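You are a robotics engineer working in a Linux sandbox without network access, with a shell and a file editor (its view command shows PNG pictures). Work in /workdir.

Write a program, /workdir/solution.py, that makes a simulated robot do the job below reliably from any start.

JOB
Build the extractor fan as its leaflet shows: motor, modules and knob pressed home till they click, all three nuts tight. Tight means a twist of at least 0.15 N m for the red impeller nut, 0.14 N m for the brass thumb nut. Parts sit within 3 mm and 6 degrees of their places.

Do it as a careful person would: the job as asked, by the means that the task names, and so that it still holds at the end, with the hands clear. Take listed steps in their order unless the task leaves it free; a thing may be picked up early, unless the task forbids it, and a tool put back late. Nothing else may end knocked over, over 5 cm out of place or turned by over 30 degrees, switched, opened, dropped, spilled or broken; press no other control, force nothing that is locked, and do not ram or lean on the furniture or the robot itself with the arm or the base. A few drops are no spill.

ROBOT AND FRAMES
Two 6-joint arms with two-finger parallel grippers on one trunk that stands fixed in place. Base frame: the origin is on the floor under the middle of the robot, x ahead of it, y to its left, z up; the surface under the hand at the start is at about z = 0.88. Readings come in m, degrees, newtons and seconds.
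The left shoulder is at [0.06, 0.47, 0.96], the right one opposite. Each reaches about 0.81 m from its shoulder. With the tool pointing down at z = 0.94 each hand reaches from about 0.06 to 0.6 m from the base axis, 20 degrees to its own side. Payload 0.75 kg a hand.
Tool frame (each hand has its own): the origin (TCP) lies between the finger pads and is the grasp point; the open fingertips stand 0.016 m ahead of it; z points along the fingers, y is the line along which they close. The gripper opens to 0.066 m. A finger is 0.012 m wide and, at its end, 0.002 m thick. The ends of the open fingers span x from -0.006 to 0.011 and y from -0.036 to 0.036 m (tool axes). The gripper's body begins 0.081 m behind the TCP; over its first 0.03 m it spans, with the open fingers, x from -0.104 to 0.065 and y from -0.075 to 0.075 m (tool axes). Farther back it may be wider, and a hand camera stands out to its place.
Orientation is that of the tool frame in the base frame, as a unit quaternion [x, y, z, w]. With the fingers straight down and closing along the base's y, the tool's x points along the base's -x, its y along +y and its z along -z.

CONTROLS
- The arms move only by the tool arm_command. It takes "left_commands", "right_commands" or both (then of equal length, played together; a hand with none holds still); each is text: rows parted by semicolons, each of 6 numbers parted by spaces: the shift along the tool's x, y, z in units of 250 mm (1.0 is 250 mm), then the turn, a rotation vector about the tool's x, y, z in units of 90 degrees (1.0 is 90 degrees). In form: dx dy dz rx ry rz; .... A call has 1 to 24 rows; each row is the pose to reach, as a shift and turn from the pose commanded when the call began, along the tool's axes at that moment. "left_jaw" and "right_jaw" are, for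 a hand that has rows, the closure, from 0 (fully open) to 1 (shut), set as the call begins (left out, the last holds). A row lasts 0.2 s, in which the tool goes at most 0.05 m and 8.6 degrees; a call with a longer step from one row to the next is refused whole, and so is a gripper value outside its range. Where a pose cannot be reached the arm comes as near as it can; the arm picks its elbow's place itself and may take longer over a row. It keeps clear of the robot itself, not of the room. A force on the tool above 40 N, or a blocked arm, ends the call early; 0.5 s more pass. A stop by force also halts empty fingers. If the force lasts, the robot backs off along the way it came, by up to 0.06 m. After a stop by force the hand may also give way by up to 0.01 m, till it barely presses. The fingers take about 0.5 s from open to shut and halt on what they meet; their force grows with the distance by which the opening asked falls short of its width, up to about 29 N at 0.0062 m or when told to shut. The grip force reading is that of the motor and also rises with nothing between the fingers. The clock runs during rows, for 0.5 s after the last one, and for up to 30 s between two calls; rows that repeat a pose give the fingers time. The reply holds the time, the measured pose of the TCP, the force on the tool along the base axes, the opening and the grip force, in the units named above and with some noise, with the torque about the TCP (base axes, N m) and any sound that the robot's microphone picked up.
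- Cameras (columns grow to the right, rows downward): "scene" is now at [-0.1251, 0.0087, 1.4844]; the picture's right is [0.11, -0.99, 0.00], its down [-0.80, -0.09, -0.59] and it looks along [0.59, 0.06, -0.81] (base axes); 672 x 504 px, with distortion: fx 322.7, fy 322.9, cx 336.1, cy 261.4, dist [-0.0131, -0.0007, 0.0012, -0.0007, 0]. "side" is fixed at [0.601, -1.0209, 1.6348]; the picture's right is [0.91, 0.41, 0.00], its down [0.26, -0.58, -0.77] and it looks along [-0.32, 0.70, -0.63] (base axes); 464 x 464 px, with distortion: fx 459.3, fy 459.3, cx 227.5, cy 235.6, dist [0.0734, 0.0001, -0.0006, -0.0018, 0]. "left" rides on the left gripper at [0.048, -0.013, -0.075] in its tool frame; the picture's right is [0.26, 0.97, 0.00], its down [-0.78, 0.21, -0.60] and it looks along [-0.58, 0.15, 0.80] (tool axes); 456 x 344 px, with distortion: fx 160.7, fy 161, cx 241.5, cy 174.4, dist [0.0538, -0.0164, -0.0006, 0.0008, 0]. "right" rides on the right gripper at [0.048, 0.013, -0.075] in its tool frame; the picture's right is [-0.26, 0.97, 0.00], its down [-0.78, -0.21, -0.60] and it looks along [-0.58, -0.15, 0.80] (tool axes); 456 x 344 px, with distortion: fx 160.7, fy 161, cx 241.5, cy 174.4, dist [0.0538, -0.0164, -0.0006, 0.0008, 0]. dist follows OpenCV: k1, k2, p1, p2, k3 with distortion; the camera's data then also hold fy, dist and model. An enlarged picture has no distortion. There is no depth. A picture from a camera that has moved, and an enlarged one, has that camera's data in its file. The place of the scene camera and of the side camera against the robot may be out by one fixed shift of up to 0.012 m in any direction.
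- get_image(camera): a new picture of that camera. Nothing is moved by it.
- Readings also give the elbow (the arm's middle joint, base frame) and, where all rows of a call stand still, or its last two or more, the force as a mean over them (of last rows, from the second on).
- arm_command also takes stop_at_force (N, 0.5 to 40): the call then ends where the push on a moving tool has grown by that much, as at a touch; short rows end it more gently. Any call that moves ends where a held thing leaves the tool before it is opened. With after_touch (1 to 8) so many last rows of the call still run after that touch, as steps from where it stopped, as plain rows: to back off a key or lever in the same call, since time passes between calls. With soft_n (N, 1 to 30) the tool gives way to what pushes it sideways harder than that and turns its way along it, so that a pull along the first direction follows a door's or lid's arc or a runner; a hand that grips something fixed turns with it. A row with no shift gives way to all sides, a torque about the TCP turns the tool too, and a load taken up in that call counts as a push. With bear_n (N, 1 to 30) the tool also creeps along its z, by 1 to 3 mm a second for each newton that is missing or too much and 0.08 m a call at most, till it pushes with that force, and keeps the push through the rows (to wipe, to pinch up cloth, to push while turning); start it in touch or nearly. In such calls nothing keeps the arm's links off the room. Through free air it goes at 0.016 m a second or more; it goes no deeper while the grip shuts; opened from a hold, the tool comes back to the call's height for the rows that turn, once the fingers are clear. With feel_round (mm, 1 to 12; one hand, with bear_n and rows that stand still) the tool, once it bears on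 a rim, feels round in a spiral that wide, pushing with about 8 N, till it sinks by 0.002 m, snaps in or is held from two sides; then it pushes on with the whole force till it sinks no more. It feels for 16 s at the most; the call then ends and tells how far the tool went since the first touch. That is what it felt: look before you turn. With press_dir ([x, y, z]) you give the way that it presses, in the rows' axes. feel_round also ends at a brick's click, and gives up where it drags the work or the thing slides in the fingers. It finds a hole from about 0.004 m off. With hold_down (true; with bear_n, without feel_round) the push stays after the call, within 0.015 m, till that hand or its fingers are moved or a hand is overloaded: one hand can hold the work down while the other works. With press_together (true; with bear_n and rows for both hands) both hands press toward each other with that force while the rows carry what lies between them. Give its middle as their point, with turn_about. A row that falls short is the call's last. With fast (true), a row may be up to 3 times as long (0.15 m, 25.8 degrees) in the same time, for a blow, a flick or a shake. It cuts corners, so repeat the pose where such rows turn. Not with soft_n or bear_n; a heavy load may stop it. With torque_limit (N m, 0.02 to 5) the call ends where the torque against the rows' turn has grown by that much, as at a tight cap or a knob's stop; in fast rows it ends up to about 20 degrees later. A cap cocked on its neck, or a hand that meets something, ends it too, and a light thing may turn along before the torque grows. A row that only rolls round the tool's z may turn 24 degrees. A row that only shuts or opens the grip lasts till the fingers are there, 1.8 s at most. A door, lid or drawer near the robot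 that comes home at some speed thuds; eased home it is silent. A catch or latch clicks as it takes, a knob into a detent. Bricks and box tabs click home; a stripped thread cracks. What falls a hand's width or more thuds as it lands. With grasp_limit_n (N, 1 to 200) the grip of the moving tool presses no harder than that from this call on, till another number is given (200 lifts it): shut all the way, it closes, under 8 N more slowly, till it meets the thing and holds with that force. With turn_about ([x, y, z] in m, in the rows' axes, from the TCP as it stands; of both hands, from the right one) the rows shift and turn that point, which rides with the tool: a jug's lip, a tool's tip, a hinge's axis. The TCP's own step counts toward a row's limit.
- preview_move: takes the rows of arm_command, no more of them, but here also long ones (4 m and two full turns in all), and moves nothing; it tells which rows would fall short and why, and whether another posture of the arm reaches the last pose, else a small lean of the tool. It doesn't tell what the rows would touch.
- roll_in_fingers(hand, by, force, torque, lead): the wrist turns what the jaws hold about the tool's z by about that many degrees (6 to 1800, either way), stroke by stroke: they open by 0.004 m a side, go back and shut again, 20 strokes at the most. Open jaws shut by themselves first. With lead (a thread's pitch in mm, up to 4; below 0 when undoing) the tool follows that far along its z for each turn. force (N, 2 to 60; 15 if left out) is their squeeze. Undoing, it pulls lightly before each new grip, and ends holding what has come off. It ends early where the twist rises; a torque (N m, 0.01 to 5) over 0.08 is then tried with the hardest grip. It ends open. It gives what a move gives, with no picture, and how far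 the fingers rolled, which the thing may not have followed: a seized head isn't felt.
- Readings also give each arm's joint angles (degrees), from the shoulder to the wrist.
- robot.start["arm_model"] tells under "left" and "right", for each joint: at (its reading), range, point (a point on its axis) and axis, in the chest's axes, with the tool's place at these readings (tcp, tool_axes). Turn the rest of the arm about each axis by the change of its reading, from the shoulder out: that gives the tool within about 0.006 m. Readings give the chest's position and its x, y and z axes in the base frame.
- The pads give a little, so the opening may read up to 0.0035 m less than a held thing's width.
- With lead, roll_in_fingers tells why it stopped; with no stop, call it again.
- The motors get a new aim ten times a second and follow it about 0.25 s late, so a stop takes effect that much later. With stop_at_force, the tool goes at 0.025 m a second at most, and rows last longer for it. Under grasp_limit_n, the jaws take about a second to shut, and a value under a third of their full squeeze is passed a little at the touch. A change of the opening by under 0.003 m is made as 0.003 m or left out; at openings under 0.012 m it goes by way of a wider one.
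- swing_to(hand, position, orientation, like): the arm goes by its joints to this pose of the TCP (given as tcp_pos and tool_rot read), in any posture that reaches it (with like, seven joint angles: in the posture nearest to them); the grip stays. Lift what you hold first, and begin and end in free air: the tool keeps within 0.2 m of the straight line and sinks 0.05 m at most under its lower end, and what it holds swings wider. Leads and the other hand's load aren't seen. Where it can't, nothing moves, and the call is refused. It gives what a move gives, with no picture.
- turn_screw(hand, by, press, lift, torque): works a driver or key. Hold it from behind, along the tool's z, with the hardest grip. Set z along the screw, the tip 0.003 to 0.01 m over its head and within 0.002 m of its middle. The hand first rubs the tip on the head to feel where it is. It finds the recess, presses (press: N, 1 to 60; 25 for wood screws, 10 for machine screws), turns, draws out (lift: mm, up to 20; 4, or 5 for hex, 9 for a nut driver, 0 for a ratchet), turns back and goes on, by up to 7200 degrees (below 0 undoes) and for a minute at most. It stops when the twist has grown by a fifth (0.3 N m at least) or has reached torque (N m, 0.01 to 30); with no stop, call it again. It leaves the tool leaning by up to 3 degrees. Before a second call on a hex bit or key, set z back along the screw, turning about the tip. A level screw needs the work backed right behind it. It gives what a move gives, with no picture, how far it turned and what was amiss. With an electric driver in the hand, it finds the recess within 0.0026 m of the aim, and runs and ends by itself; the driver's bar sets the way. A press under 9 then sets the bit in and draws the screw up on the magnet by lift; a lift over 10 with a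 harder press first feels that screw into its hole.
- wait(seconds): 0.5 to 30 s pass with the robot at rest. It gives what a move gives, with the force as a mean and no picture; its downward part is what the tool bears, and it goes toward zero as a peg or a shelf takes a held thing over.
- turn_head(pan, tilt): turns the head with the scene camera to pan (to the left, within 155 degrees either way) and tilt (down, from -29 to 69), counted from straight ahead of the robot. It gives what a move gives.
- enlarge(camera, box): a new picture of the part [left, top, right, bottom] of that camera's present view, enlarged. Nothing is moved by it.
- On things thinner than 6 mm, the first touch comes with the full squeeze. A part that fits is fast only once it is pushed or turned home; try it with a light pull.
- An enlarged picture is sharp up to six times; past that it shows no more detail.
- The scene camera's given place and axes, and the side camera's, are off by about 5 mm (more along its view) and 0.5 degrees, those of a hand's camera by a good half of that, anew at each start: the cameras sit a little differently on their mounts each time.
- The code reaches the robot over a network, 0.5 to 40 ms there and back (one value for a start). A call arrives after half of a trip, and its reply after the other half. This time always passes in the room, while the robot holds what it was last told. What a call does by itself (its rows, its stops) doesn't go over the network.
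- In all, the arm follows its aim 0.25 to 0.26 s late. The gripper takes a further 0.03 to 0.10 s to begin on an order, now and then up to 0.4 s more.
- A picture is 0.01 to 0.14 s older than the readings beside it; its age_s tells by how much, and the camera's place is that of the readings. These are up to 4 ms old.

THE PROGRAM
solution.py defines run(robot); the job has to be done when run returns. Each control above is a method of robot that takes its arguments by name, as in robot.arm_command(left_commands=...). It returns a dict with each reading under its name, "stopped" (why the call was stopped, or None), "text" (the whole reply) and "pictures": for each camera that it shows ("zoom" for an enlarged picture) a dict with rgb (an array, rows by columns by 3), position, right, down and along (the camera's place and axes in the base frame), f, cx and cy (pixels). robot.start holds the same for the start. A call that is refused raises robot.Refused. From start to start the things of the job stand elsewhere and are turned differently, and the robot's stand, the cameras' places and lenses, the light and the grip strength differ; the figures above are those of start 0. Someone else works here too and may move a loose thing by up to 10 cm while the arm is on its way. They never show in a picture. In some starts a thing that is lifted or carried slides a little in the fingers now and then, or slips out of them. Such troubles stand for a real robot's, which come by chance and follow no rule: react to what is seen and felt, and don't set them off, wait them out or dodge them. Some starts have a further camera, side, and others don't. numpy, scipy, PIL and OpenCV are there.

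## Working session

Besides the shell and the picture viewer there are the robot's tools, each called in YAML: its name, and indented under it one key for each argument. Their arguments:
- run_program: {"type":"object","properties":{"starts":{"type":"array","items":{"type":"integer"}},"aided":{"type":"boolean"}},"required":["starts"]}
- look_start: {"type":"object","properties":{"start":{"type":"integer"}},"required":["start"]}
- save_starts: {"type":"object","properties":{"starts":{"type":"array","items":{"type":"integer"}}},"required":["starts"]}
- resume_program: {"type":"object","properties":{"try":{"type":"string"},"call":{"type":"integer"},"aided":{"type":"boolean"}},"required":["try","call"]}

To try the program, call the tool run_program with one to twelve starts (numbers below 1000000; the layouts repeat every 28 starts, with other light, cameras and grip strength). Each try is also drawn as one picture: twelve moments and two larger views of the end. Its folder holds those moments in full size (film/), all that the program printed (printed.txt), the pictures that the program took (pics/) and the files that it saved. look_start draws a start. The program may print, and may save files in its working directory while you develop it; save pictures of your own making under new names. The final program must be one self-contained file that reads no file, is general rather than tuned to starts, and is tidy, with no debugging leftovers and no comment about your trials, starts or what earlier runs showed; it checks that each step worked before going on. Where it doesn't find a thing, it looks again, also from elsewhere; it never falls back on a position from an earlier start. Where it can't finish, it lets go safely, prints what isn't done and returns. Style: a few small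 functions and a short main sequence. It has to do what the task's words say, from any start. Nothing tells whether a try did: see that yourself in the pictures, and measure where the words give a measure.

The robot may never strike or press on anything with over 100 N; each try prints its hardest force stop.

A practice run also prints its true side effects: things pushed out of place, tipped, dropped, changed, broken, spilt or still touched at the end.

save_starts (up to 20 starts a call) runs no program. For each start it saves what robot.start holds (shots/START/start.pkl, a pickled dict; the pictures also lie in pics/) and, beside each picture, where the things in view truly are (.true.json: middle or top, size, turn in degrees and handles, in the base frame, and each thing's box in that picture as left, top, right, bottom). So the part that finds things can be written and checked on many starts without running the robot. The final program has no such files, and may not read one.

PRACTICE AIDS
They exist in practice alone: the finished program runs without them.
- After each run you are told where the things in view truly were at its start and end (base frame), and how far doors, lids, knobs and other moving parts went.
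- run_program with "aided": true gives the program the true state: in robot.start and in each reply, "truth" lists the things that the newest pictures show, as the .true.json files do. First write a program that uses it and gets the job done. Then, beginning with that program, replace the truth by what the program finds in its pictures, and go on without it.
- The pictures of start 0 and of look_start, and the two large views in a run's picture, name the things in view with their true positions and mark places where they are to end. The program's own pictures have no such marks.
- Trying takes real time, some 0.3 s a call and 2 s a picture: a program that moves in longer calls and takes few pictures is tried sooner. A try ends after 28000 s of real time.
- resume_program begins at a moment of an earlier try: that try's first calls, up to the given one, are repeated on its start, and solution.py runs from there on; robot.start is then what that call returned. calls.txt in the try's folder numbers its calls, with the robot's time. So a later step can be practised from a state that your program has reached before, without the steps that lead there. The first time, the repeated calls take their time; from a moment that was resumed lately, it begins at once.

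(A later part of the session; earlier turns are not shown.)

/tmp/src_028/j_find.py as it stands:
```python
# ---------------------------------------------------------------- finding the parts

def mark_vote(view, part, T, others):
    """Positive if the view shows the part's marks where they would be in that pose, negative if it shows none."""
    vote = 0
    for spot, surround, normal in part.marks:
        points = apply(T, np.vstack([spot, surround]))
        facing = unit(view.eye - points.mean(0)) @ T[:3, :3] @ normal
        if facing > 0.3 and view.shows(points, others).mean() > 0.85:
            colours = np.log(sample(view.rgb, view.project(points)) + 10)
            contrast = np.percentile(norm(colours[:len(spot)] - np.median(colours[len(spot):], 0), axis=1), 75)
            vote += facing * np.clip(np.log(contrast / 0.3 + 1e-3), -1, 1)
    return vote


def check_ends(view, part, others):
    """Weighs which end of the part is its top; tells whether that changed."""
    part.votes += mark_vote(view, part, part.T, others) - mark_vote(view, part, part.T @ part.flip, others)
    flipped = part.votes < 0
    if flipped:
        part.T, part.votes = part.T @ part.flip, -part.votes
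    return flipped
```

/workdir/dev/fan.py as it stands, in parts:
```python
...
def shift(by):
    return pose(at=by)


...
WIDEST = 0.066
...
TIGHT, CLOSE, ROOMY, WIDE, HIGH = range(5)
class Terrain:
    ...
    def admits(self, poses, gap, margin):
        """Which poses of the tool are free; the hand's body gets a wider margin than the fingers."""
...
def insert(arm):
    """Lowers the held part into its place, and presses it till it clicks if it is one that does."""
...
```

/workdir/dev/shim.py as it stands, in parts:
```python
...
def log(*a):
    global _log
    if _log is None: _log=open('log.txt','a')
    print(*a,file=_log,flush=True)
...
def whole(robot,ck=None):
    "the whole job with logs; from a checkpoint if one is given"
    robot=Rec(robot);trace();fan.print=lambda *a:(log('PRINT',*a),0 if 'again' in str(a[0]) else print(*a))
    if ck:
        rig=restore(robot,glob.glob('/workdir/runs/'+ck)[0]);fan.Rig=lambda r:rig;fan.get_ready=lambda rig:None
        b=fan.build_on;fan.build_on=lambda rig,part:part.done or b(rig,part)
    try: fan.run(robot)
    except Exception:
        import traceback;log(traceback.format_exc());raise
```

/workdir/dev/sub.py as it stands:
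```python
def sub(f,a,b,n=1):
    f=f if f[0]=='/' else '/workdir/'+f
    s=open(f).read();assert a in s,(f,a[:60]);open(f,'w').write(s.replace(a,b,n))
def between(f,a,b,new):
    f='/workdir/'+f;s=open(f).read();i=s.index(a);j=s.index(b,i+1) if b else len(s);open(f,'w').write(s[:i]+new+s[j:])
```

run_program:
  starts: [1,5,9,12]
  aided: true

```text
start 1: the program crashed; ended at 53 s after 58 calls; force stops 0; side effects: none; picture: runs/036_start1/film.png
truly, at the start (base frame, m): fan housing middle [0.332, -0.18, 0.934], turned -90.0 degrees; grey duct ring middle [0.377, -0.355, 0.913], turned -90.0 degrees; black impeller middle [0.384, -0.484, 0.903], turned -90.0 degrees; fan cover middle [0.37, 0.177, 0.922], turned 58.0 degrees; fan motor middle [0.266, -0.443, 0.911], turned 88.0 degrees; red impeller nut middle [0.215, -0.378, 0.893], turned 164.0 degrees; blue timer module middle [0.387, -0.045, 0.931], turned -90.0 degrees; green humidity module middle [0.438, -0.098, 0.898], turned -161.0 degrees; yellow capacitor middle [0.423, -0.202, 0.899], turned -13.0 degrees; brass thumb nut middle [0.315, -0.469, 0.895], turned 93.0 degrees; brass thumb nut middle [0.412, -0.558, 0.895], turned 132.0 degrees; blue timer knob middle [0.265, -0.384, 0.896], turned 40.0 degrees; fan parts board middle [0.332, -0.19, 0.884], turned -90.0 degrees; face cloth middle [0.454, 0.368, 0.853], its own corners [[0.365, 0.255, 0.853], [0.561, 0.277, 0.854], [0.54, 0.474, 0.853], [0.344, 0.452, 0.853]], 100% lying open; toothbrush middle [0.471, -0.235, 0.888], turned -92.0 degrees; toothbrush middle [0.504, -0.225, 0.888], turned -88.0 degrees
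truly, at the end (base frame, m): fan housing middle [0.332, -0.18, 0.934], turned -90.0 degrees; grey duct ring middle [0.377, -0.355, 0.913], turned -90.0 degrees; black impeller middle [0.384, -0.484, 0.903], turned -90.0 degrees; fan cover middle [0.37, 0.177, 0.922], turned 58.0 degrees; fan motor middle [0.266, -0.443, 0.911], turned 88.0 degrees; red impeller nut middle [0.215, -0.378, 0.893], turned 164.0 degrees; blue timer module middle [0.387, -0.045, 0.931], turned -90.0 degrees; green humidity module middle [0.438, -0.098, 0.898], turned -161.0 degrees; yellow capacitor middle [0.423, -0.202, 0.899], turned -13.0 degrees; brass thumb nut middle [0.315, -0.469, 0.895], turned 93.0 degrees; brass thumb nut middle [0.412, -0.558, 0.895], turned 132.0 degrees; blue timer knob middle [0.265, -0.384, 0.896], turned 40.0 degrees; fan parts board middle [0.332, -0.19, 0.884], turned -90.0 degrees; face cloth middle [0.454, 0.368, 0.853], its own corners [[0.365, 0.255, 0.853], [0.561, 0.277, 0.854], [0.54, 0.474, 0.853], [0.344, 0.452, 0.853]], 100% lying open; washing machine programme dial middle [0.284, 0.505, 0.762], turned to -0.0 degrees (shut 0.0, open 240.0); dental retainer middle [0.489, -0.4, 0.885], turned 0.0 degrees
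truly, parts that move: ultraviolet steriliser start button slides from 0 (shut) to 3 (open) mm: -0 at the start, -0 to -0 on the way, -0 at the end; washing machine programme dial turns from 0 (shut) to 240 (open) degrees: -0 at the start, -0 to -0 on the way, -0 at the end
Traceback (most recent call last):
  File "solution.py", line 3, in run
    def run(robot): shim.whole(robot)
                    ~~~~~~~~~~^^^^^^^
  File "/workdir/dev/shim.py", line 167, in whole
    try: fan.run(robot)
         ~~~~~~~^^^^^^^
  File "/workdir/dev/fan.py", line 2097, in run
    persist(rig, build_on, part)
    ~~~~~~~^^^^^^^^^^^^^^^^^^^^^
  File "/workdir/dev/fan.py", line 2080, in persist
    return step(rig, *arguments)
  File "/workdir/dev/shim.py", line 68, in g
    try: r=f(*a,**k)
           ~^^^^^^^^
  File "/workdir/dev/fan.py", line 2052, in build_on
    mount(rig, part)
    ~~~~~^^^^^^^^^^^
  File "/workdir/dev/shim.py", line 68, in g
    try: r=f(*a,**k)
           ~^^^^^^^^
  File "/workdir/dev/fan.py", line 2031, in mount
    inspect(rig, part)
    ~~~~~~~^^^^^^^^^^^
  File "/workdir/dev/shim.py", line 68, in g
    try: r=f(*a,**k)
           ~^^^^^^^^
  File "/workdir/dev/fan.py", line 1625, in inspect
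    arm = look_from_above(rig, Terrain(rig, part), points, distances, facing)
  File "/workdir/dev/shim.py", line 68, in g
    try: r=f(*a,**k)
           ~^^^^^^^^
  File "/workdir/dev/fan.py", line 1585, in look_from_above
    poses = poses[Terrain(rig).admits(poses, WIDEST, HIGH)]
                  ~~~~~~~~~~~~~~~~~~~^^^^^^^^^^^^^^^^^^^^^
  File "/workdir/dev/fan.py", line 1096, in admits
    free[free] = self.lack(poses[free], points, level) < 0
                 ~~~~~~~~~^^^^^^^^^^^^^^^^^^^^^^^^^^^^
  File "/workdir/dev/fan.py", line 1078, in lack
    lacks.append((self.maps[margin][cells[..., 0], cells[..., 1]] - placed[..., 2]).max(1, initial=-1))
                  ~~~~~~~~~^^^^^^^^
IndexError: list index out of range

start 5: the program crashed; ended at 52 s after 58 calls; force stops 0; side effects: none; picture: runs/036_start5/film.png
truly, at the start (base frame, m): fan housing middle [0.332, 0.02, 0.934], turned -90.0 degrees; grey duct ring middle [0.377, -0.155, 0.913], turned -90.0 degrees; black impeller middle [0.384, -0.284, 0.903], turned -90.0 degrees; fan cover middle [0.342, 0.351, 0.922], turned 31.0 degrees; fan motor middle [0.255, -0.277, 0.911], turned -84.0 degrees; red impeller nut middle [0.269, -0.118, 0.897], turned -54.0 degrees; blue timer module middle [0.387, 0.155, 0.931], turned -90.0 degrees; green humidity module middle [0.464, 0.106, 0.894], turned -65.0 degrees; yellow capacitor middle [0.243, -0.006, 0.899], turned 99.0 degrees; brass thumb nut middle [0.229, -0.211, 0.895], turned -125.0 degrees; brass thumb nut middle [0.457, -0.246, 0.886], turned -9.0 degrees; blue timer knob middle [0.226, -0.337, 0.896], turned 170.0 degrees; fan parts board middle [0.332, 0.01, 0.884], turned -90.0 degrees; toothbrush middle [0.471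, -0.035, 0.888], turned -92.0 degrees; toothbrush middle [0.504, -0.025, 0.888], turned -88.0 degrees; tooth mug middle [0.494, 0.165, 0.928], turned 0.0 degrees
truly, at the end (base frame, m): fan housing middle [0.332, 0.02, 0.934], turned -90.0 degrees; grey duct ring middle [0.377, -0.155, 0.913], turned -90.0 degrees; black impeller middle [0.384, -0.284, 0.903], turned -90.0 degrees; fan cover middle [0.342, 0.351, 0.922], turned 31.0 degrees; fan motor middle [0.255, -0.277, 0.911], turned -84.0 degrees; red impeller nut middle [0.269, -0.118, 0.897], turned -54.0 degrees; blue timer module middle [0.387, 0.155, 0.931], turned -90.0 degrees; green humidity module middle [0.464, 0.106, 0.894], turned -65.0 degrees; yellow capacitor middle [0.243, -0.006, 0.899], turned 99.0 degrees; brass thumb nut middle [0.229, -0.211, 0.895], turned -125.0 degrees; brass thumb nut middle [0.457, -0.246, 0.886], turned -9.0 degrees; blue timer knob middle [0.226, -0.337, 0.896], turned 170.0 degrees; fan leaflet middle [0.328, -0.605, 1.013], turned -88.0 degrees; spectacles middle [0.479, -0.345, 0.901], turned -90.0 degrees; ultrasonic cleaner start button middle [0.536, -0.39, 0.927], slid to -0.0 (shut 0.0, open 0.003); silver bangle middle [0.494, -0.49, 0.884], turned 0.0 degrees
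truly, parts that move: ultraviolet steriliser start button slides from 0 (shut) to 3 (open) mm: -0 at the start, -0 to -0 on the way, -0 at the end; ultrasonic cleaner start button slides from 0 (shut) to 3 (open) mm: -0 at the start, -0 to -0 on the way, -0 at the end
Traceback (most recent call last):
  File "solution.py", line 3, in run
    def run(robot): shim.whole(robot)
                    ~~~~~~~~~~^^^^^^^
  File "/workdir/dev/shim.py", line 167, in whole
    try: fan.run(robot)
         ~~~~~~~^^^^^^^
  File "/workdir/dev/fan.py", line 2097, in run
    persist(rig, build_on, part)
    ~~~~~~~^^^^^^^^^^^^^^^^^^^^^
  File "/workdir/dev/fan.py", line 2080, in persist
    return step(rig, *arguments)
  File "/workdir/dev/shim.py", line 68, in g
    try: r=f(*a,**k)
           ~^^^^^^^^
  File "/workdir/dev/fan.py", line 2052, in build_on
    mount(rig, part)
    ~~~~~^^^^^^^^^^^
  File "/workdir/dev/shim.py", line 68, in g
    try: r=f(*a,**k)
           ~^^^^^^^^
  File "/workdir/dev/fan.py", line 2031, in mount
    inspect(rig, part)
    ~~~~~~~^^^^^^^^^^^
  File "/workdir/dev/shim.py", line 68, in g
    try: r=f(*a,**k)
           ~^^^^^^^^
  File "/workdir/dev/fan.py", line 1625, in inspect
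    arm = look_from_above(rig, Terrain(rig, part), points, distances, facing)
  File "/workdir/dev/shim.py", line 68, in g
    try: r=f(*a,**k)
           ~^^^^^^^^
  File "/workdir/dev/fan.py", line 1585, in look_from_above
    poses = poses[Terrain(rig).admits(poses, WIDEST, HIGH)]
                  ~~~~~~~~~~~~~~~~~~~^^^^^^^^^^^^^^^^^^^^^
  File "/workdir/dev/fan.py", line 1096, in admits
    free[free] = self.lack(poses[free], points, level) < 0
                 ~~~~~~~~~^^^^^^^^^^^^^^^^^^^^^^^^^^^^
  File "/workdir/dev/fan.py", line 1078, in lack
    lacks.append((self.maps[margin][cells[..., 0], cells[..., 1]] - placed[..., 2]).max(1, initial=-1))
                  ~~~~~~~~~^^^^^^^^
IndexError: list index out of range

start 9: the program crashed; ended at 59 s after 63 calls; force stops 0; side effects: none; picture: runs/036_start9/film.png
truly, at the start (base frame, m): fan housing middle [0.432, -0.08, 0.934], turned -90.0 degrees; grey duct ring middle [0.477, -0.255, 0.913], turned -90.0 degrees; black impeller middle [0.445, -0.416, 0.903], turned -52.0 degrees; fan cover middle [0.448, 0.207, 0.922], turned -8.0 degrees; fan motor middle [0.376, -0.245, 0.911], turned -137.0 degrees; red impeller nut middle [0.326, -0.363, 0.897], turned 59.0 degrees; blue timer module middle [0.487, 0.055, 0.931], turned -90.0 degrees; green humidity module middle [0.329, -0.016, 0.898], turned 92.0 degrees; yellow capacitor middle [0.405, 0.097, 0.899], turned 62.0 degrees; brass thumb nut middle [0.315, -0.189, 0.892], turned 75.0 degrees; brass thumb nut middle [0.561, -0.336, 0.886], turned -20.0 degrees; blue timer knob middle [0.373, -0.299, 0.896], turned 44.0 degrees; fan parts board middle [0.432, -0.09, 0.884], turned -90.0 degrees; toothbrush middle [0.571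, -0.135, 0.888], turned -92.0 degrees; tooth mug middle [0.594, 0.065, 0.928], turned 0.0 degrees; toothbrush middle [0.604, -0.125, 0.888], turned -88.0 degrees
truly, at the end (base frame, m): fan housing middle [0.432, -0.08, 0.934], turned -90.0 degrees; grey duct ring middle [0.477, -0.255, 0.913], turned -90.0 degrees; black impeller middle [0.445, -0.416, 0.903], turned -52.0 degrees; fan cover middle [0.448, 0.207, 0.922], turned -8.0 degrees; fan motor middle [0.376, -0.245, 0.911], turned -137.0 degrees; red impeller nut middle [0.326, -0.363, 0.897], turned 59.0 degrees; blue timer module middle [0.487, 0.055, 0.931], turned -90.0 degrees; green humidity module middle [0.329, -0.016, 0.898], turned 92.0 degrees; yellow capacitor middle [0.405, 0.097, 0.899], turned 62.0 degrees; brass thumb nut middle [0.315, -0.189, 0.892], turned 75.0 degrees; brass thumb nut middle [0.561, -0.336, 0.886], turned -20.0 degrees; blue timer knob middle [0.373, -0.299, 0.896], turned 44.0 degrees
truly, parts that move: ultraviolet steriliser start button slides from 0 (shut) to 3 (open) mm: -0 at the start, -0 to -0 on the way, -0 at the end
Traceback (most recent call last):
  File "solution.py", line 3, in run
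    def run(robot): shim.whole(robot)
                    ~~~~~~~~~~^^^^^^^
  File "/workdir/dev/shim.py", line 167, in whole
    try: fan.run(robot)
         ~~~~~~~^^^^^^^
  File "/workdir/dev/fan.py", line 2097, in run
    persist(rig, build_on, part)
    ~~~~~~~^^^^^^^^^^^^^^^^^^^^^
  File "/workdir/dev/fan.py", line 2080, in persist
    return step(rig, *arguments)
  File "/workdir/dev/shim.py", line 68, in g
    try: r=f(*a,**k)
           ~^^^^^^^^
  File "/workdir/dev/fan.py", line 2052, in build_on
    mount(rig, part)
    ~~~~~^^^^^^^^^^^
  File "/workdir/dev/shim.py", line 68, in g
    try: r=f(*a,**k)
           ~^^^^^^^^
  File "/workdir/dev/fan.py", line 2031, in mount
    inspect(rig, part)
    ~~~~~~~^^^^^^^^^^^
  File "/workdir/dev/shim.py", line 68, in g
    try: r=f(*a,**k)
           ~^^^^^^^^
  File "/workdir/dev/fan.py", line 1625, in inspect
    arm = look_from_above(rig, Terrain(rig, part), points, distances, facing)
  File "/workdir/dev/shim.py", line 68, in g
    try: r=f(*a,**k)
           ~^^^^^^^^
  File "/workdir/dev/fan.py", line 1585, in look_from_above
    poses = poses[Terrain(rig).admits(poses, WIDEST, HIGH)]
                  ~~~~~~~~~~~~~~~~~~~^^^^^^^^^^^^^^^^^^^^^
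  File "/workdir/dev/fan.py", line 1096, in admits
    free[free] = self.lack(poses[free], points, level) < 0
                 ~~~~~~~~~^^^^^^^^^^^^^^^^^^^^^^^^^^^^
  File "/workdir/dev/fan.py", line 1078, in lack
    lacks.append((self.maps[margin][cells[..., 0], cells[..., 1]] - placed[..., 2]).max(1, initial=-1))
                  ~~~~~~~~~^^^^^^^^
IndexError: list index out of range

start 12: the program crashed; ended at 51 s after 58 calls; force stops 0; side effects: none; picture: runs/036_start12/film.png
truly, at the start (base frame, m): fan housing middle [0.332, 0.02, 0.934], turned -90.0 degrees; grey duct ring middle [0.377, -0.155, 0.913], turned -90.0 degrees; black impeller middle [0.37, -0.32, 0.903], turned 132.0 degrees; fan cover middle [0.368, 0.289, 0.922], turned -8.0 degrees; fan motor middle [0.267, -0.154, 0.911], turned 139.0 degrees; red impeller nut middle [0.213, -0.158, 0.893], turned -164.0 degrees; blue timer module middle [0.387, 0.155, 0.931], turned -90.0 degrees; green humidity module middle [0.472, 0.109, 0.889], turned -102.0 degrees; yellow capacitor middle [0.226, 0.075, 0.899], turned -32.0 degrees; brass thumb nut middle [0.224, -0.227, 0.895], turned 72.0 degrees; brass thumb nut middle [0.286, -0.231, 0.895], turned 113.0 degrees; blue timer knob middle [0.224, -0.307, 0.896], turned 80.0 degrees; fan parts board middle [0.332, 0.01, 0.884], turned -90.0 degrees; tooth mug middle [0.494, 0.165, 0.928], turned 0.0 degrees; toothbrush middle [0.471, -0.035, 0.888], turned -92.0 degrees; toothbrush middle [0.504, -0.025, 0.888], turned -88.0 degrees
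truly, at the end (base frame, m): fan housing middle [0.332, 0.02, 0.934], turned -90.0 degrees; grey duct ring middle [0.377, -0.155, 0.913], turned -90.0 degrees; black impeller middle [0.37, -0.32, 0.903], turned 132.0 degrees; fan cover middle [0.368, 0.289, 0.922], turned -8.0 degrees; fan motor middle [0.267, -0.154, 0.911], turned 139.0 degrees; red impeller nut middle [0.213, -0.158, 0.893], turned -164.0 degrees; blue timer module middle [0.387, 0.155, 0.931], turned -90.0 degrees; green humidity module middle [0.472, 0.109, 0.889], turned -102.0 degrees; yellow capacitor middle [0.226, 0.075, 0.899], turned -32.0 degrees; brass thumb nut middle [0.224, -0.227, 0.895], turned 72.0 degrees; brass thumb nut middle [0.286, -0.231, 0.895], turned 113.0 degrees; blue timer knob middle [0.224, -0.307, 0.896], turned 80.0 degrees; fan leaflet middle [0.334, -0.605, 1.013], turned -90.0 degrees; spectacles middle [0.479, -0.345, 0.901], turned -90.0 degrees; washing machine start button middle [0.288, 0.45, 0.748], slid to -0.0 (shut 0.0, open 0.003); ultrasonic cleaner start button middle [0.536, -0.39, 0.927], slid to -0.0 (shut 0.0, open 0.003)
truly, parts that move: ultraviolet steriliser start button slides from 0 (shut) to 3 (open) mm: -0 at the start, -0 to -0 on the way, -0 at the end; washing machine start button slides from 0 (shut) to 3 (open) mm: -0 at the start, -0 to -0 on the way, -0 at the end; ultrasonic cleaner start button slides from 0 (shut) to 3 (open) mm: -0 at the start, -0 to -0 on the way, -0 at the end
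Traceback (most recent call last):
  File "solution.py", line 3, in run
    def run(robot): shim.whole(robot)
                    ~~~~~~~~~~^^^^^^^
  File "/workdir/dev/shim.py", line 167, in whole
    try: fan.run(robot)
         ~~~~~~~^^^^^^^
  File "/workdir/dev/fan.py", line 2097, in run
    persist(rig, build_on, part)
    ~~~~~~~^^^^^^^^^^^^^^^^^^^^^
  File "/workdir/dev/fan.py", line 2080, in persist
    return step(rig, *arguments)
  File "/workdir/dev/shim.py", line 68, in g
    try: r=f(*a,**k)
           ~^^^^^^^^
  File "/workdir/dev/fan.py", line 2052, in build_on
    mount(rig, part)
    ~~~~~^^^^^^^^^^^
  File "/workdir/dev/shim.py", line 68, in g
    try: r=f(*a,**k)
           ~^^^^^^^^
  File "/workdir/dev/fan.py", line 2031, in mount
    inspect(rig, part)
    ~~~~~~~^^^^^^^^^^^
  File "/workdir/dev/shim.py", line 68, in g
    try: r=f(*a,**k)
           ~^^^^^^^^
  File "/workdir/dev/fan.py", line 1625, in inspect
    arm = look_from_above(rig, Terrain(rig, part), points, distances, facing)
  File "/workdir/dev/shim.py", line 68, in g
    try: r=f(*a,**k)
           ~^^^^^^^^
  File "/workdir/dev/fan.py", line 1585, in look_from_above
    poses = poses[Terrain(rig).admits(poses, WIDEST, HIGH)]
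                  ~~~~~~~~~~~~~~~~~~~^^^^^^^^^^^^^^^^^^^^^
  File "/workdir/dev/fan.py", line 1096, in admits
    free[free] = self.lack(poses[free], points, level) < 0
                 ~~~~~~~~~^^^^^^^^^^^^^^^^^^^^^^^^^^^^
  File "/workdir/dev/fan.py", line 1078, in lack
    lacks.append((self.maps[margin][cells[..., 0], cells[..., 1]] - placed[..., 2]).max(1, initial=-1))
                  ~~~~~~~~~^^^^^^^^
IndexError: list index out of range
```

```bash
cd /workdir && python - <<'E'
import sys;sys.path.insert(0,'/workdir/dev')
from sub import *
sub('src/j_find.py','admits(poses, WIDEST, HIGH)','admits(shift(-0.02 * Z) @ poses, WIDEST, WIDE)')
sub('dev/shim.py',"log(traceback.format_exc());raise","log(traceback.format_exc());print('CRASH',traceback.format_exc()[-150:])")
E
grep -v "^   rec\|^  " runs/036_start9/log.txt | head -24; grep -h "locate False\|look_from\|DONE\|TROUB\|has_mov" runs/036_*/log.txt; grep -h "^   housing" runs/036_start1/log.txt; wc -l src/*.py | tail -1
```

```text
#7 5 locate True housing [428 -84 934] up [0. 0. 1.] v0.0 err [-3 -4  0] t0
#36 37 locate True cover [441 217 921] up [-0.  0.  1.] v0.0 err [-6 11 -1] t0
#37 37 locate True duct ring [ 476 -244  911] up [0. 0. 1.] v0.0 err [-1 10 -1] t0
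#38 37 locate True impeller [ 443 -406  903] up [-0.    0.01  1.  ] v0.0 err [-1 10  0] t0
#39 37 locate True timer module [481  66 930] up [-0.02 -0.01  1.  ] v0.0 err [-5 11  0] t0
#45 37 locate True motor [ 373 -236  910] up [-0.72 -0.69 -0.01] v0.0 err [-3  9  0] t90
#46 37 locate True humidity module [322  -6 900] up [1.   0.04 0.05] v1.7 err [-6  9  3] t90
#47 37 locate True capacitor [398 107 899] up [ 0.83 -0.56  0.01] v0.4 err [-6 10  0] t90
#48 37 locate True red nut [ 324 -353  896] up [ 0.03 -0.01  1.  ] v0.7 err [-1  9  0] t0
#49 37 locate True brass nut [ 559 -324  886] up [ 0.01 -0.01  1.  ] v0.0 err [-1 12  1] t0
#50 37 locate True brass nut [ 305 -177  900] up [-0.65  0.04  0.76] v0.0 err [-9 11  9] t41
#51 37 locate True knob [ 370 -289  896] up [-0.07  0.02  1.  ] v0.8 err [-2 10  1] t0
#51 37 get_ready DONE  real 87 cpu 26
Traceback (most recent call last):
IndexError: list index out of range

#46 38 get_ready DONE  real 82 cpu 19
    arm = look_from_above(rig, Terrain(rig, part), points, distances, facing)
  File "/workdir/dev/fan.py", line 1585, in look_from_above
#46 34 get_ready DONE  real 81 cpu 20
    arm = look_from_above(rig, Terrain(rig, part), points, distances, facing)
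  File "/workdir/dev/fan.py", line 1585, in look_from_above
#46 36 get_ready DONE  real 83 cpu 20
    arm = look_from_above(rig, Terrain(rig, part), points, distances, facing)
  File "/workdir/dev/fan.py", line 1585, in look_from_above
#51 37 get_ready DONE  real 87 cpu 26
    arm = look_from_above(rig, Terrain(rig, part), points, distances, facing)
  File "/workdir/dev/fan.py", line 1585, in look_from_above
   housing None 0.73 n=1451 [ 3.2  0.6 -0. ] mm [0.  0.  0.1] deg
   housing left 0.68 n=1327 [-3.5 -3.5  0.1] mm [-0.  -0.   0.2] deg
   housing left 0.69 n=1450 [ 0.8 -0.2  0.2] mm [ 0.1 -0.   0.1] deg
   housing left 0.69 n=1377 [-0.3 -0.2 -0.3] mm [-0.   0.1  0. ] deg
   housing left 0.68 n=1379 [-0.3 -0.1 -0.4] mm [-0.   0.1  0. ] deg
   housing right 0.70 n=1227 [-2.1  4.3  0.5] mm [-0.   0.   0.3] deg
   housing right 0.67 n=1398 [0.3 2.  0.1] mm [-0.1 -0.   0.2] deg
   housing right 0.70 n=1422 [1.  0.7 0.3] mm [-0.1  0.1  0.1] deg
   housing right 0.70 n=1422 [0.6 0.3 0.2] mm [-0.1  0.   0. ] deg
   housing None 0.73 n=1451 [-0. -0. -0.] mm [ 0.  0. -0.] deg
   housing None 0.73 n=1451 [-0. -0. -0.] mm [ 0.  0. -0.] deg
 2103 total
```

run_program:
  starts: [1,5,9,12]
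  aided: true

```text
start 1: the program ran to its end; ended at 496 s after 719 calls; force stops 0; side effects: none; picture: runs/037_start1/film.png
truly, at the start (base frame, m): fan housing middle [0.332, -0.18, 0.934], turned -90.0 degrees; grey duct ring middle [0.377, -0.355, 0.913], turned -90.0 degrees; black impeller middle [0.384, -0.484, 0.903], turned -90.0 degrees; fan cover middle [0.37, 0.177, 0.922], turned 58.0 degrees; fan motor middle [0.266, -0.443, 0.911], turned 88.0 degrees; red impeller nut middle [0.215, -0.378, 0.893], turned 164.0 degrees; blue timer module middle [0.387, -0.045, 0.931], turned -90.0 degrees; green humidity module middle [0.438, -0.098, 0.898], turned -161.0 degrees; yellow capacitor middle [0.423, -0.202, 0.899], turned -13.0 degrees; brass thumb nut middle [0.315, -0.469, 0.895], turned 93.0 degrees; brass thumb nut middle [0.412, -0.558, 0.895], turned 132.0 degrees; blue timer knob middle [0.265, -0.384, 0.896], turned 40.0 degrees; fan parts board middle [0.332, -0.19, 0.884], turned -90.0 degrees; face cloth middle [0.454, 0.368, 0.853], its own corners [[0.365, 0.255, 0.853], [0.561, 0.277, 0.854], [0.54, 0.474, 0.853], [0.344, 0.452, 0.853]], 100% lying open; toothbrush middle [0.471, -0.235, 0.888], turned -92.0 degrees; toothbrush middle [0.504, -0.225, 0.888], turned -88.0 degrees
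truly, at the end (base frame, m): fan housing middle [0.332, -0.18, 0.934], turned -90.0 degrees; grey duct ring middle [0.332, -0.154, 0.917], turned -27.0 degrees; black impeller middle [0.384, -0.484, 0.903], turned -90.0 degrees; fan cover middle [0.37, 0.177, 0.922], turned 58.0 degrees; fan motor middle [0.259, -0.443, 0.911], turned 179.0 degrees; red impeller nut middle [0.215, -0.378, 0.893], turned 164.0 degrees; blue timer module middle [0.387, -0.045, 0.931], turned -90.0 degrees; green humidity module middle [0.438, -0.098, 0.898], turned -161.0 degrees; yellow capacitor middle [0.426, -0.202, 0.899], turned -4.0 degrees; brass thumb nut middle [0.315, -0.469, 0.895], turned 93.0 degrees; brass thumb nut middle [0.412, -0.558, 0.895], turned 132.0 degrees; blue timer knob middle [0.265, -0.384, 0.896], turned 40.0 degrees; fan parts board middle [0.332, -0.19, 0.884], turned -90.0 degrees; face cloth middle [0.454, 0.368, 0.853], its own corners [[0.365, 0.255, 0.853], [0.561, 0.277, 0.854], [0.54, 0.474, 0.853], [0.344, 0.452, 0.853]], 100% lying open; washing machine programme dial middle [0.284, 0.505, 0.762], turned to -0.0 degrees (shut 0.0, open 240.0); dental retainer middle [0.489, -0.4, 0.885], turned 0.0 degrees
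truly, parts that move: ultraviolet steriliser start button slides from 0 (shut) to 3 (open) mm: -0 at the start, -0 to -0 on the way, -0 at the end; washing machine programme dial turns from 0 (shut) to 240 (open) degrees: -0 at the start, -0 to -0 on the way, -0 at the end; sensor soap dispenser power button slides from 0 (shut) to 3 (open) mm: -0 at the start, -0 to -0 on the way, -0 at the end; ultrasonic cleaner start button slides from 0 (shut) to 3 (open) mm: -0 at the start, -0 to -0 on the way, -0 at the end; ultrasonic cleaner lid turns from 0 (shut) to 98 (open) degrees: -0 at the start, -0 to -0 on the way, -0 at the end; washing machine start button slides from 0 (shut) to 3 (open) mm: -0 at the start, -0 to -0 on the way, -0 at the end
the duct ring is not where it seemed to be
Not done: duct ring, motor, impeller, red nut, humidity module, capacitor, timer module, cover, brass nut, brass nut, knob

start 5: the program ran to its end; ended at 586 s after 764 calls; force stops 0; side effects: none; picture: runs/037_start5/film.png
truly, at the start (base frame, m): fan housing middle [0.332, 0.02, 0.934], turned -90.0 degrees; grey duct ring middle [0.377, -0.155, 0.913], turned -90.0 degrees; black impeller middle [0.384, -0.284, 0.903], turned -90.0 degrees; fan cover middle [0.342, 0.351, 0.922], turned 31.0 degrees; fan motor middle [0.255, -0.277, 0.911], turned -84.0 degrees; red impeller nut middle [0.269, -0.118, 0.897], turned -54.0 degrees; blue timer module middle [0.387, 0.155, 0.931], turned -90.0 degrees; green humidity module middle [0.464, 0.106, 0.894], turned -65.0 degrees; yellow capacitor middle [0.243, -0.006, 0.899], turned 99.0 degrees; brass thumb nut middle [0.229, -0.211, 0.895], turned -125.0 degrees; brass thumb nut middle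 [0.457, -0.246, 0.886], turned -9.0 degrees; blue timer knob middle [0.226, -0.337, 0.896], turned 170.0 degrees; fan parts board middle [0.332, 0.01, 0.884], turned -90.0 degrees; toothbrush middle [0.471, -0.035, 0.888], turned -92.0 degrees; toothbrush middle [0.504, -0.025, 0.888], turned -88.0 degrees; tooth mug middle [0.494, 0.165, 0.928], turned 0.0 degrees
truly, at the end (base frame, m): fan housing middle [0.332, 0.02, 0.934], turned -90.0 degrees; grey duct ring middle [0.332, 0.046, 0.917], turned -13.0 degrees; black impeller middle [0.384, -0.284, 0.903], turned -90.0 degrees; fan cover middle [0.342, 0.351, 0.922], turned 31.0 degrees; fan motor middle [0.255, -0.277, 0.911], turned -84.0 degrees; red impeller nut middle [0.269, -0.118, 0.897], turned -54.0 degrees; blue timer module middle [0.387, 0.155, 0.931], turned -90.0 degrees; green humidity module middle [0.464, 0.106, 0.894], turned -65.0 degrees; yellow capacitor middle [0.243, -0.006, 0.899], turned 99.0 degrees; brass thumb nut middle [0.229, -0.211, 0.895], turned -125.0 degrees; brass thumb nut middle [0.457, -0.246, 0.886], turned -9.0 degrees; blue timer knob middle [0.226, -0.337, 0.896], turned 170.0 degrees; fan leaflet middle [0.328, -0.605, 1.013], turned -88.0 degrees; spectacles middle [0.479, -0.345, 0.901], turned -90.0 degrees; ultrasonic cleaner start button middle [0.536, -0.39, 0.927], slid to -0.0 (shut 0.0, open 0.003); silver bangle middle [0.494, -0.49, 0.884], turned 0.0 degrees
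truly, parts that move: ultraviolet steriliser start button slides from 0 (shut) to 3 (open) mm: -0 at the start, -0 to -0 on the way, -0 at the end; ultrasonic cleaner start button slides from 0 (shut) to 3 (open) mm: -0 at the start, -0 to -0 on the way, -0 at the end; sensor soap dispenser power button slides from 0 (shut) to 3 (open) mm: -0 at the start, -0 to -0 on the way, -0 at the end; ultrasonic cleaner lid turns from 0 (shut) to 98 (open) degrees: -0 at the start, -0 to -0 on the way, -0 at the end; electric toothbrush button slides from 0 (shut) to 3 (open) mm: -0 at the start, -0 to -0 on the way, -0 at the end
the duct ring is not to be found
Not done: duct ring, motor, impeller, red nut, humidity module, capacitor, timer module, cover, brass nut, brass nut, knob

start 9: the program ran to its end; ended at 521 s after 611 calls; force stops 0; side effects: none; picture: runs/037_start9/film.png
truly, at the start (base frame, m): fan housing middle [0.432, -0.08, 0.934], turned -90.0 degrees; grey duct ring middle [0.477, -0.255, 0.913], turned -90.0 degrees; black impeller middle [0.445, -0.416, 0.903], turned -52.0 degrees; fan cover middle [0.448, 0.207, 0.922], turned -8.0 degrees; fan motor middle [0.376, -0.245, 0.911], turned -137.0 degrees; red impeller nut middle [0.326, -0.363, 0.897], turned 59.0 degrees; blue timer module middle [0.487, 0.055, 0.931], turned -90.0 degrees; green humidity module middle [0.329, -0.016, 0.898], turned 92.0 degrees; yellow capacitor middle [0.405, 0.097, 0.899], turned 62.0 degrees; brass thumb nut middle [0.315, -0.189, 0.892], turned 75.0 degrees; brass thumb nut middle [0.561, -0.336, 0.886], turned -20.0 degrees; blue timer knob middle [0.373, -0.299, 0.896], turned 44.0 degrees; fan parts board middle [0.432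, -0.09, 0.884], turned -90.0 degrees; toothbrush middle [0.571, -0.135, 0.888], turned -92.0 degrees; tooth mug middle [0.594, 0.065, 0.928], turned 0.0 degrees; toothbrush middle [0.604, -0.125, 0.888], turned -88.0 degrees
truly, at the end (base frame, m): fan housing middle [0.432, -0.08, 0.934], turned -90.0 degrees; grey duct ring middle [0.431, -0.053, 0.917], turned -14.0 degrees; black impeller middle [0.445, -0.416, 0.903], turned -52.0 degrees; fan cover middle [0.448, 0.207, 0.922], turned -8.0 degrees; fan motor middle [0.381, -0.251, 0.911], turned -47.0 degrees; red impeller nut middle [0.326, -0.363, 0.897], turned 59.0 degrees; blue timer module middle [0.487, 0.055, 0.931], turned -90.0 degrees; green humidity module middle [0.329, -0.016, 0.898], turned 92.0 degrees; yellow capacitor middle [0.406, 0.099, 0.899], turned 55.0 degrees; brass thumb nut middle [0.315, -0.19, 0.892], turned 76.0 degrees; brass thumb nut middle [0.561, -0.336, 0.886], turned -20.0 degrees; blue timer knob middle [0.373, -0.299, 0.896], turned 44.0 degrees
truly, parts that move: ultraviolet steriliser start button slides from 0 (shut) to 3 (open) mm: -0 at the start, -0 to -0 on the way, -0 at the end; sensor soap dispenser power button slides from 0 (shut) to 3 (open) mm: -0 at the start, -0 to -0 on the way, -0 at the end; ultrasonic cleaner start button slides from 0 (shut) to 3 (open) mm: -0 at the start, -0 to -0 on the way, -0 at the end; ultrasonic cleaner lid turns from 0 (shut) to 98 (open) degrees: -0 at the start, -0 to -0 on the way, -0 at the end; washing machine start button slides from 0 (shut) to 3 (open) mm: -0 at the start, -0 to -0 on the way, -0 at the end; washing machine programme dial turns from 0 (shut) to 240 (open) degrees: -0 at the start, -0 to -0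 on the way, -0 at the end; electric toothbrush button slides from 0 (shut) to 3 (open) mm: -0 at the start, -0 to -0 on the way, -0 at the end
the duct ring is not to be found
Not done: duct ring, motor, impeller, red nut, humidity module, capacitor, timer module, cover, brass nut, brass nut, knob

start 12: the program ran to its end; ended at 550 s after 750 calls; force stops 0; side effects: none; picture: runs/037_start12/film.png
truly, at the start (base frame, m): fan housing middle [0.332, 0.02, 0.934], turned -90.0 degrees; grey duct ring middle [0.377, -0.155, 0.913], turned -90.0 degrees; black impeller middle [0.37, -0.32, 0.903], turned 132.0 degrees; fan cover middle [0.368, 0.289, 0.922], turned -8.0 degrees; fan motor middle [0.267, -0.154, 0.911], turned 139.0 degrees; red impeller nut middle [0.213, -0.158, 0.893], turned -164.0 degrees; blue timer module middle [0.387, 0.155, 0.931], turned -90.0 degrees; green humidity module middle [0.472, 0.109, 0.889], turned -102.0 degrees; yellow capacitor middle [0.226, 0.075, 0.899], turned -32.0 degrees; brass thumb nut middle [0.224, -0.227, 0.895], turned 72.0 degrees; brass thumb nut middle [0.286, -0.231, 0.895], turned 113.0 degrees; blue timer knob middle [0.224, -0.307, 0.896], turned 80.0 degrees; fan parts board middle [0.332, 0.01, 0.884], turned -90.0 degrees; tooth mug middle [0.494, 0.165, 0.928], turned 0.0 degrees; toothbrush middle [0.471, -0.035, 0.888], turned -92.0 degrees; toothbrush middle [0.504, -0.025, 0.888], turned -88.0 degrees
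truly, at the end (base frame, m): fan housing middle [0.332, 0.02, 0.934], turned -90.0 degrees; grey duct ring middle [0.331, 0.047, 0.917], turned -31.0 degrees; black impeller middle [0.37, -0.32, 0.903], turned 132.0 degrees; fan cover middle [0.368, 0.289, 0.922], turned -9.0 degrees; fan motor middle [0.267, -0.154, 0.911], turned 139.0 degrees; red impeller nut middle [0.213, -0.158, 0.893], turned -164.0 degrees; blue timer module middle [0.387, 0.155, 0.931], turned -90.0 degrees; green humidity module middle [0.472, 0.109, 0.889], turned -102.0 degrees; yellow capacitor middle [0.226, 0.075, 0.899], turned -32.0 degrees; brass thumb nut middle [0.224, -0.227, 0.895], turned 72.0 degrees; brass thumb nut middle [0.286, -0.231, 0.895], turned 113.0 degrees; blue timer knob middle [0.224, -0.307, 0.896], turned 80.0 degrees; fan leaflet middle [0.334, -0.605, 1.013], turned -90.0 degrees; spectacles middle [0.479, -0.345, 0.901], turned -90.0 degrees; washing machine start button middle [0.288, 0.45, 0.748], slid to -0.0 (shut 0.0, open 0.003)
truly, parts that move: ultraviolet steriliser start button slides from 0 (shut) to 3 (open) mm: -0 at the start, -0 to -0 on the way, -0 at the end; washing machine start button slides from 0 (shut) to 3 (open) mm: -0 at the start, -0 to -0 on the way, -0 at the end; ultrasonic cleaner start button slides from 0 (shut) to 3 (open) mm: -0 at the start, -0 to -0 on the way, -0 at the end; sensor soap dispenser power button slides from 0 (shut) to 3 (open) mm: -0 at the start, -0 to -0 on the way, -0 at the end; ultrasonic cleaner lid turns from 0 (shut) to 98 (open) degrees: -0 at the start, -0 to -0 on the way, -0 at the end
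the duct ring is not to be found
Not done: duct ring, motor, impeller, red nut, humidity module, capacitor, timer module, cover, brass nut, brass nut, knob
```

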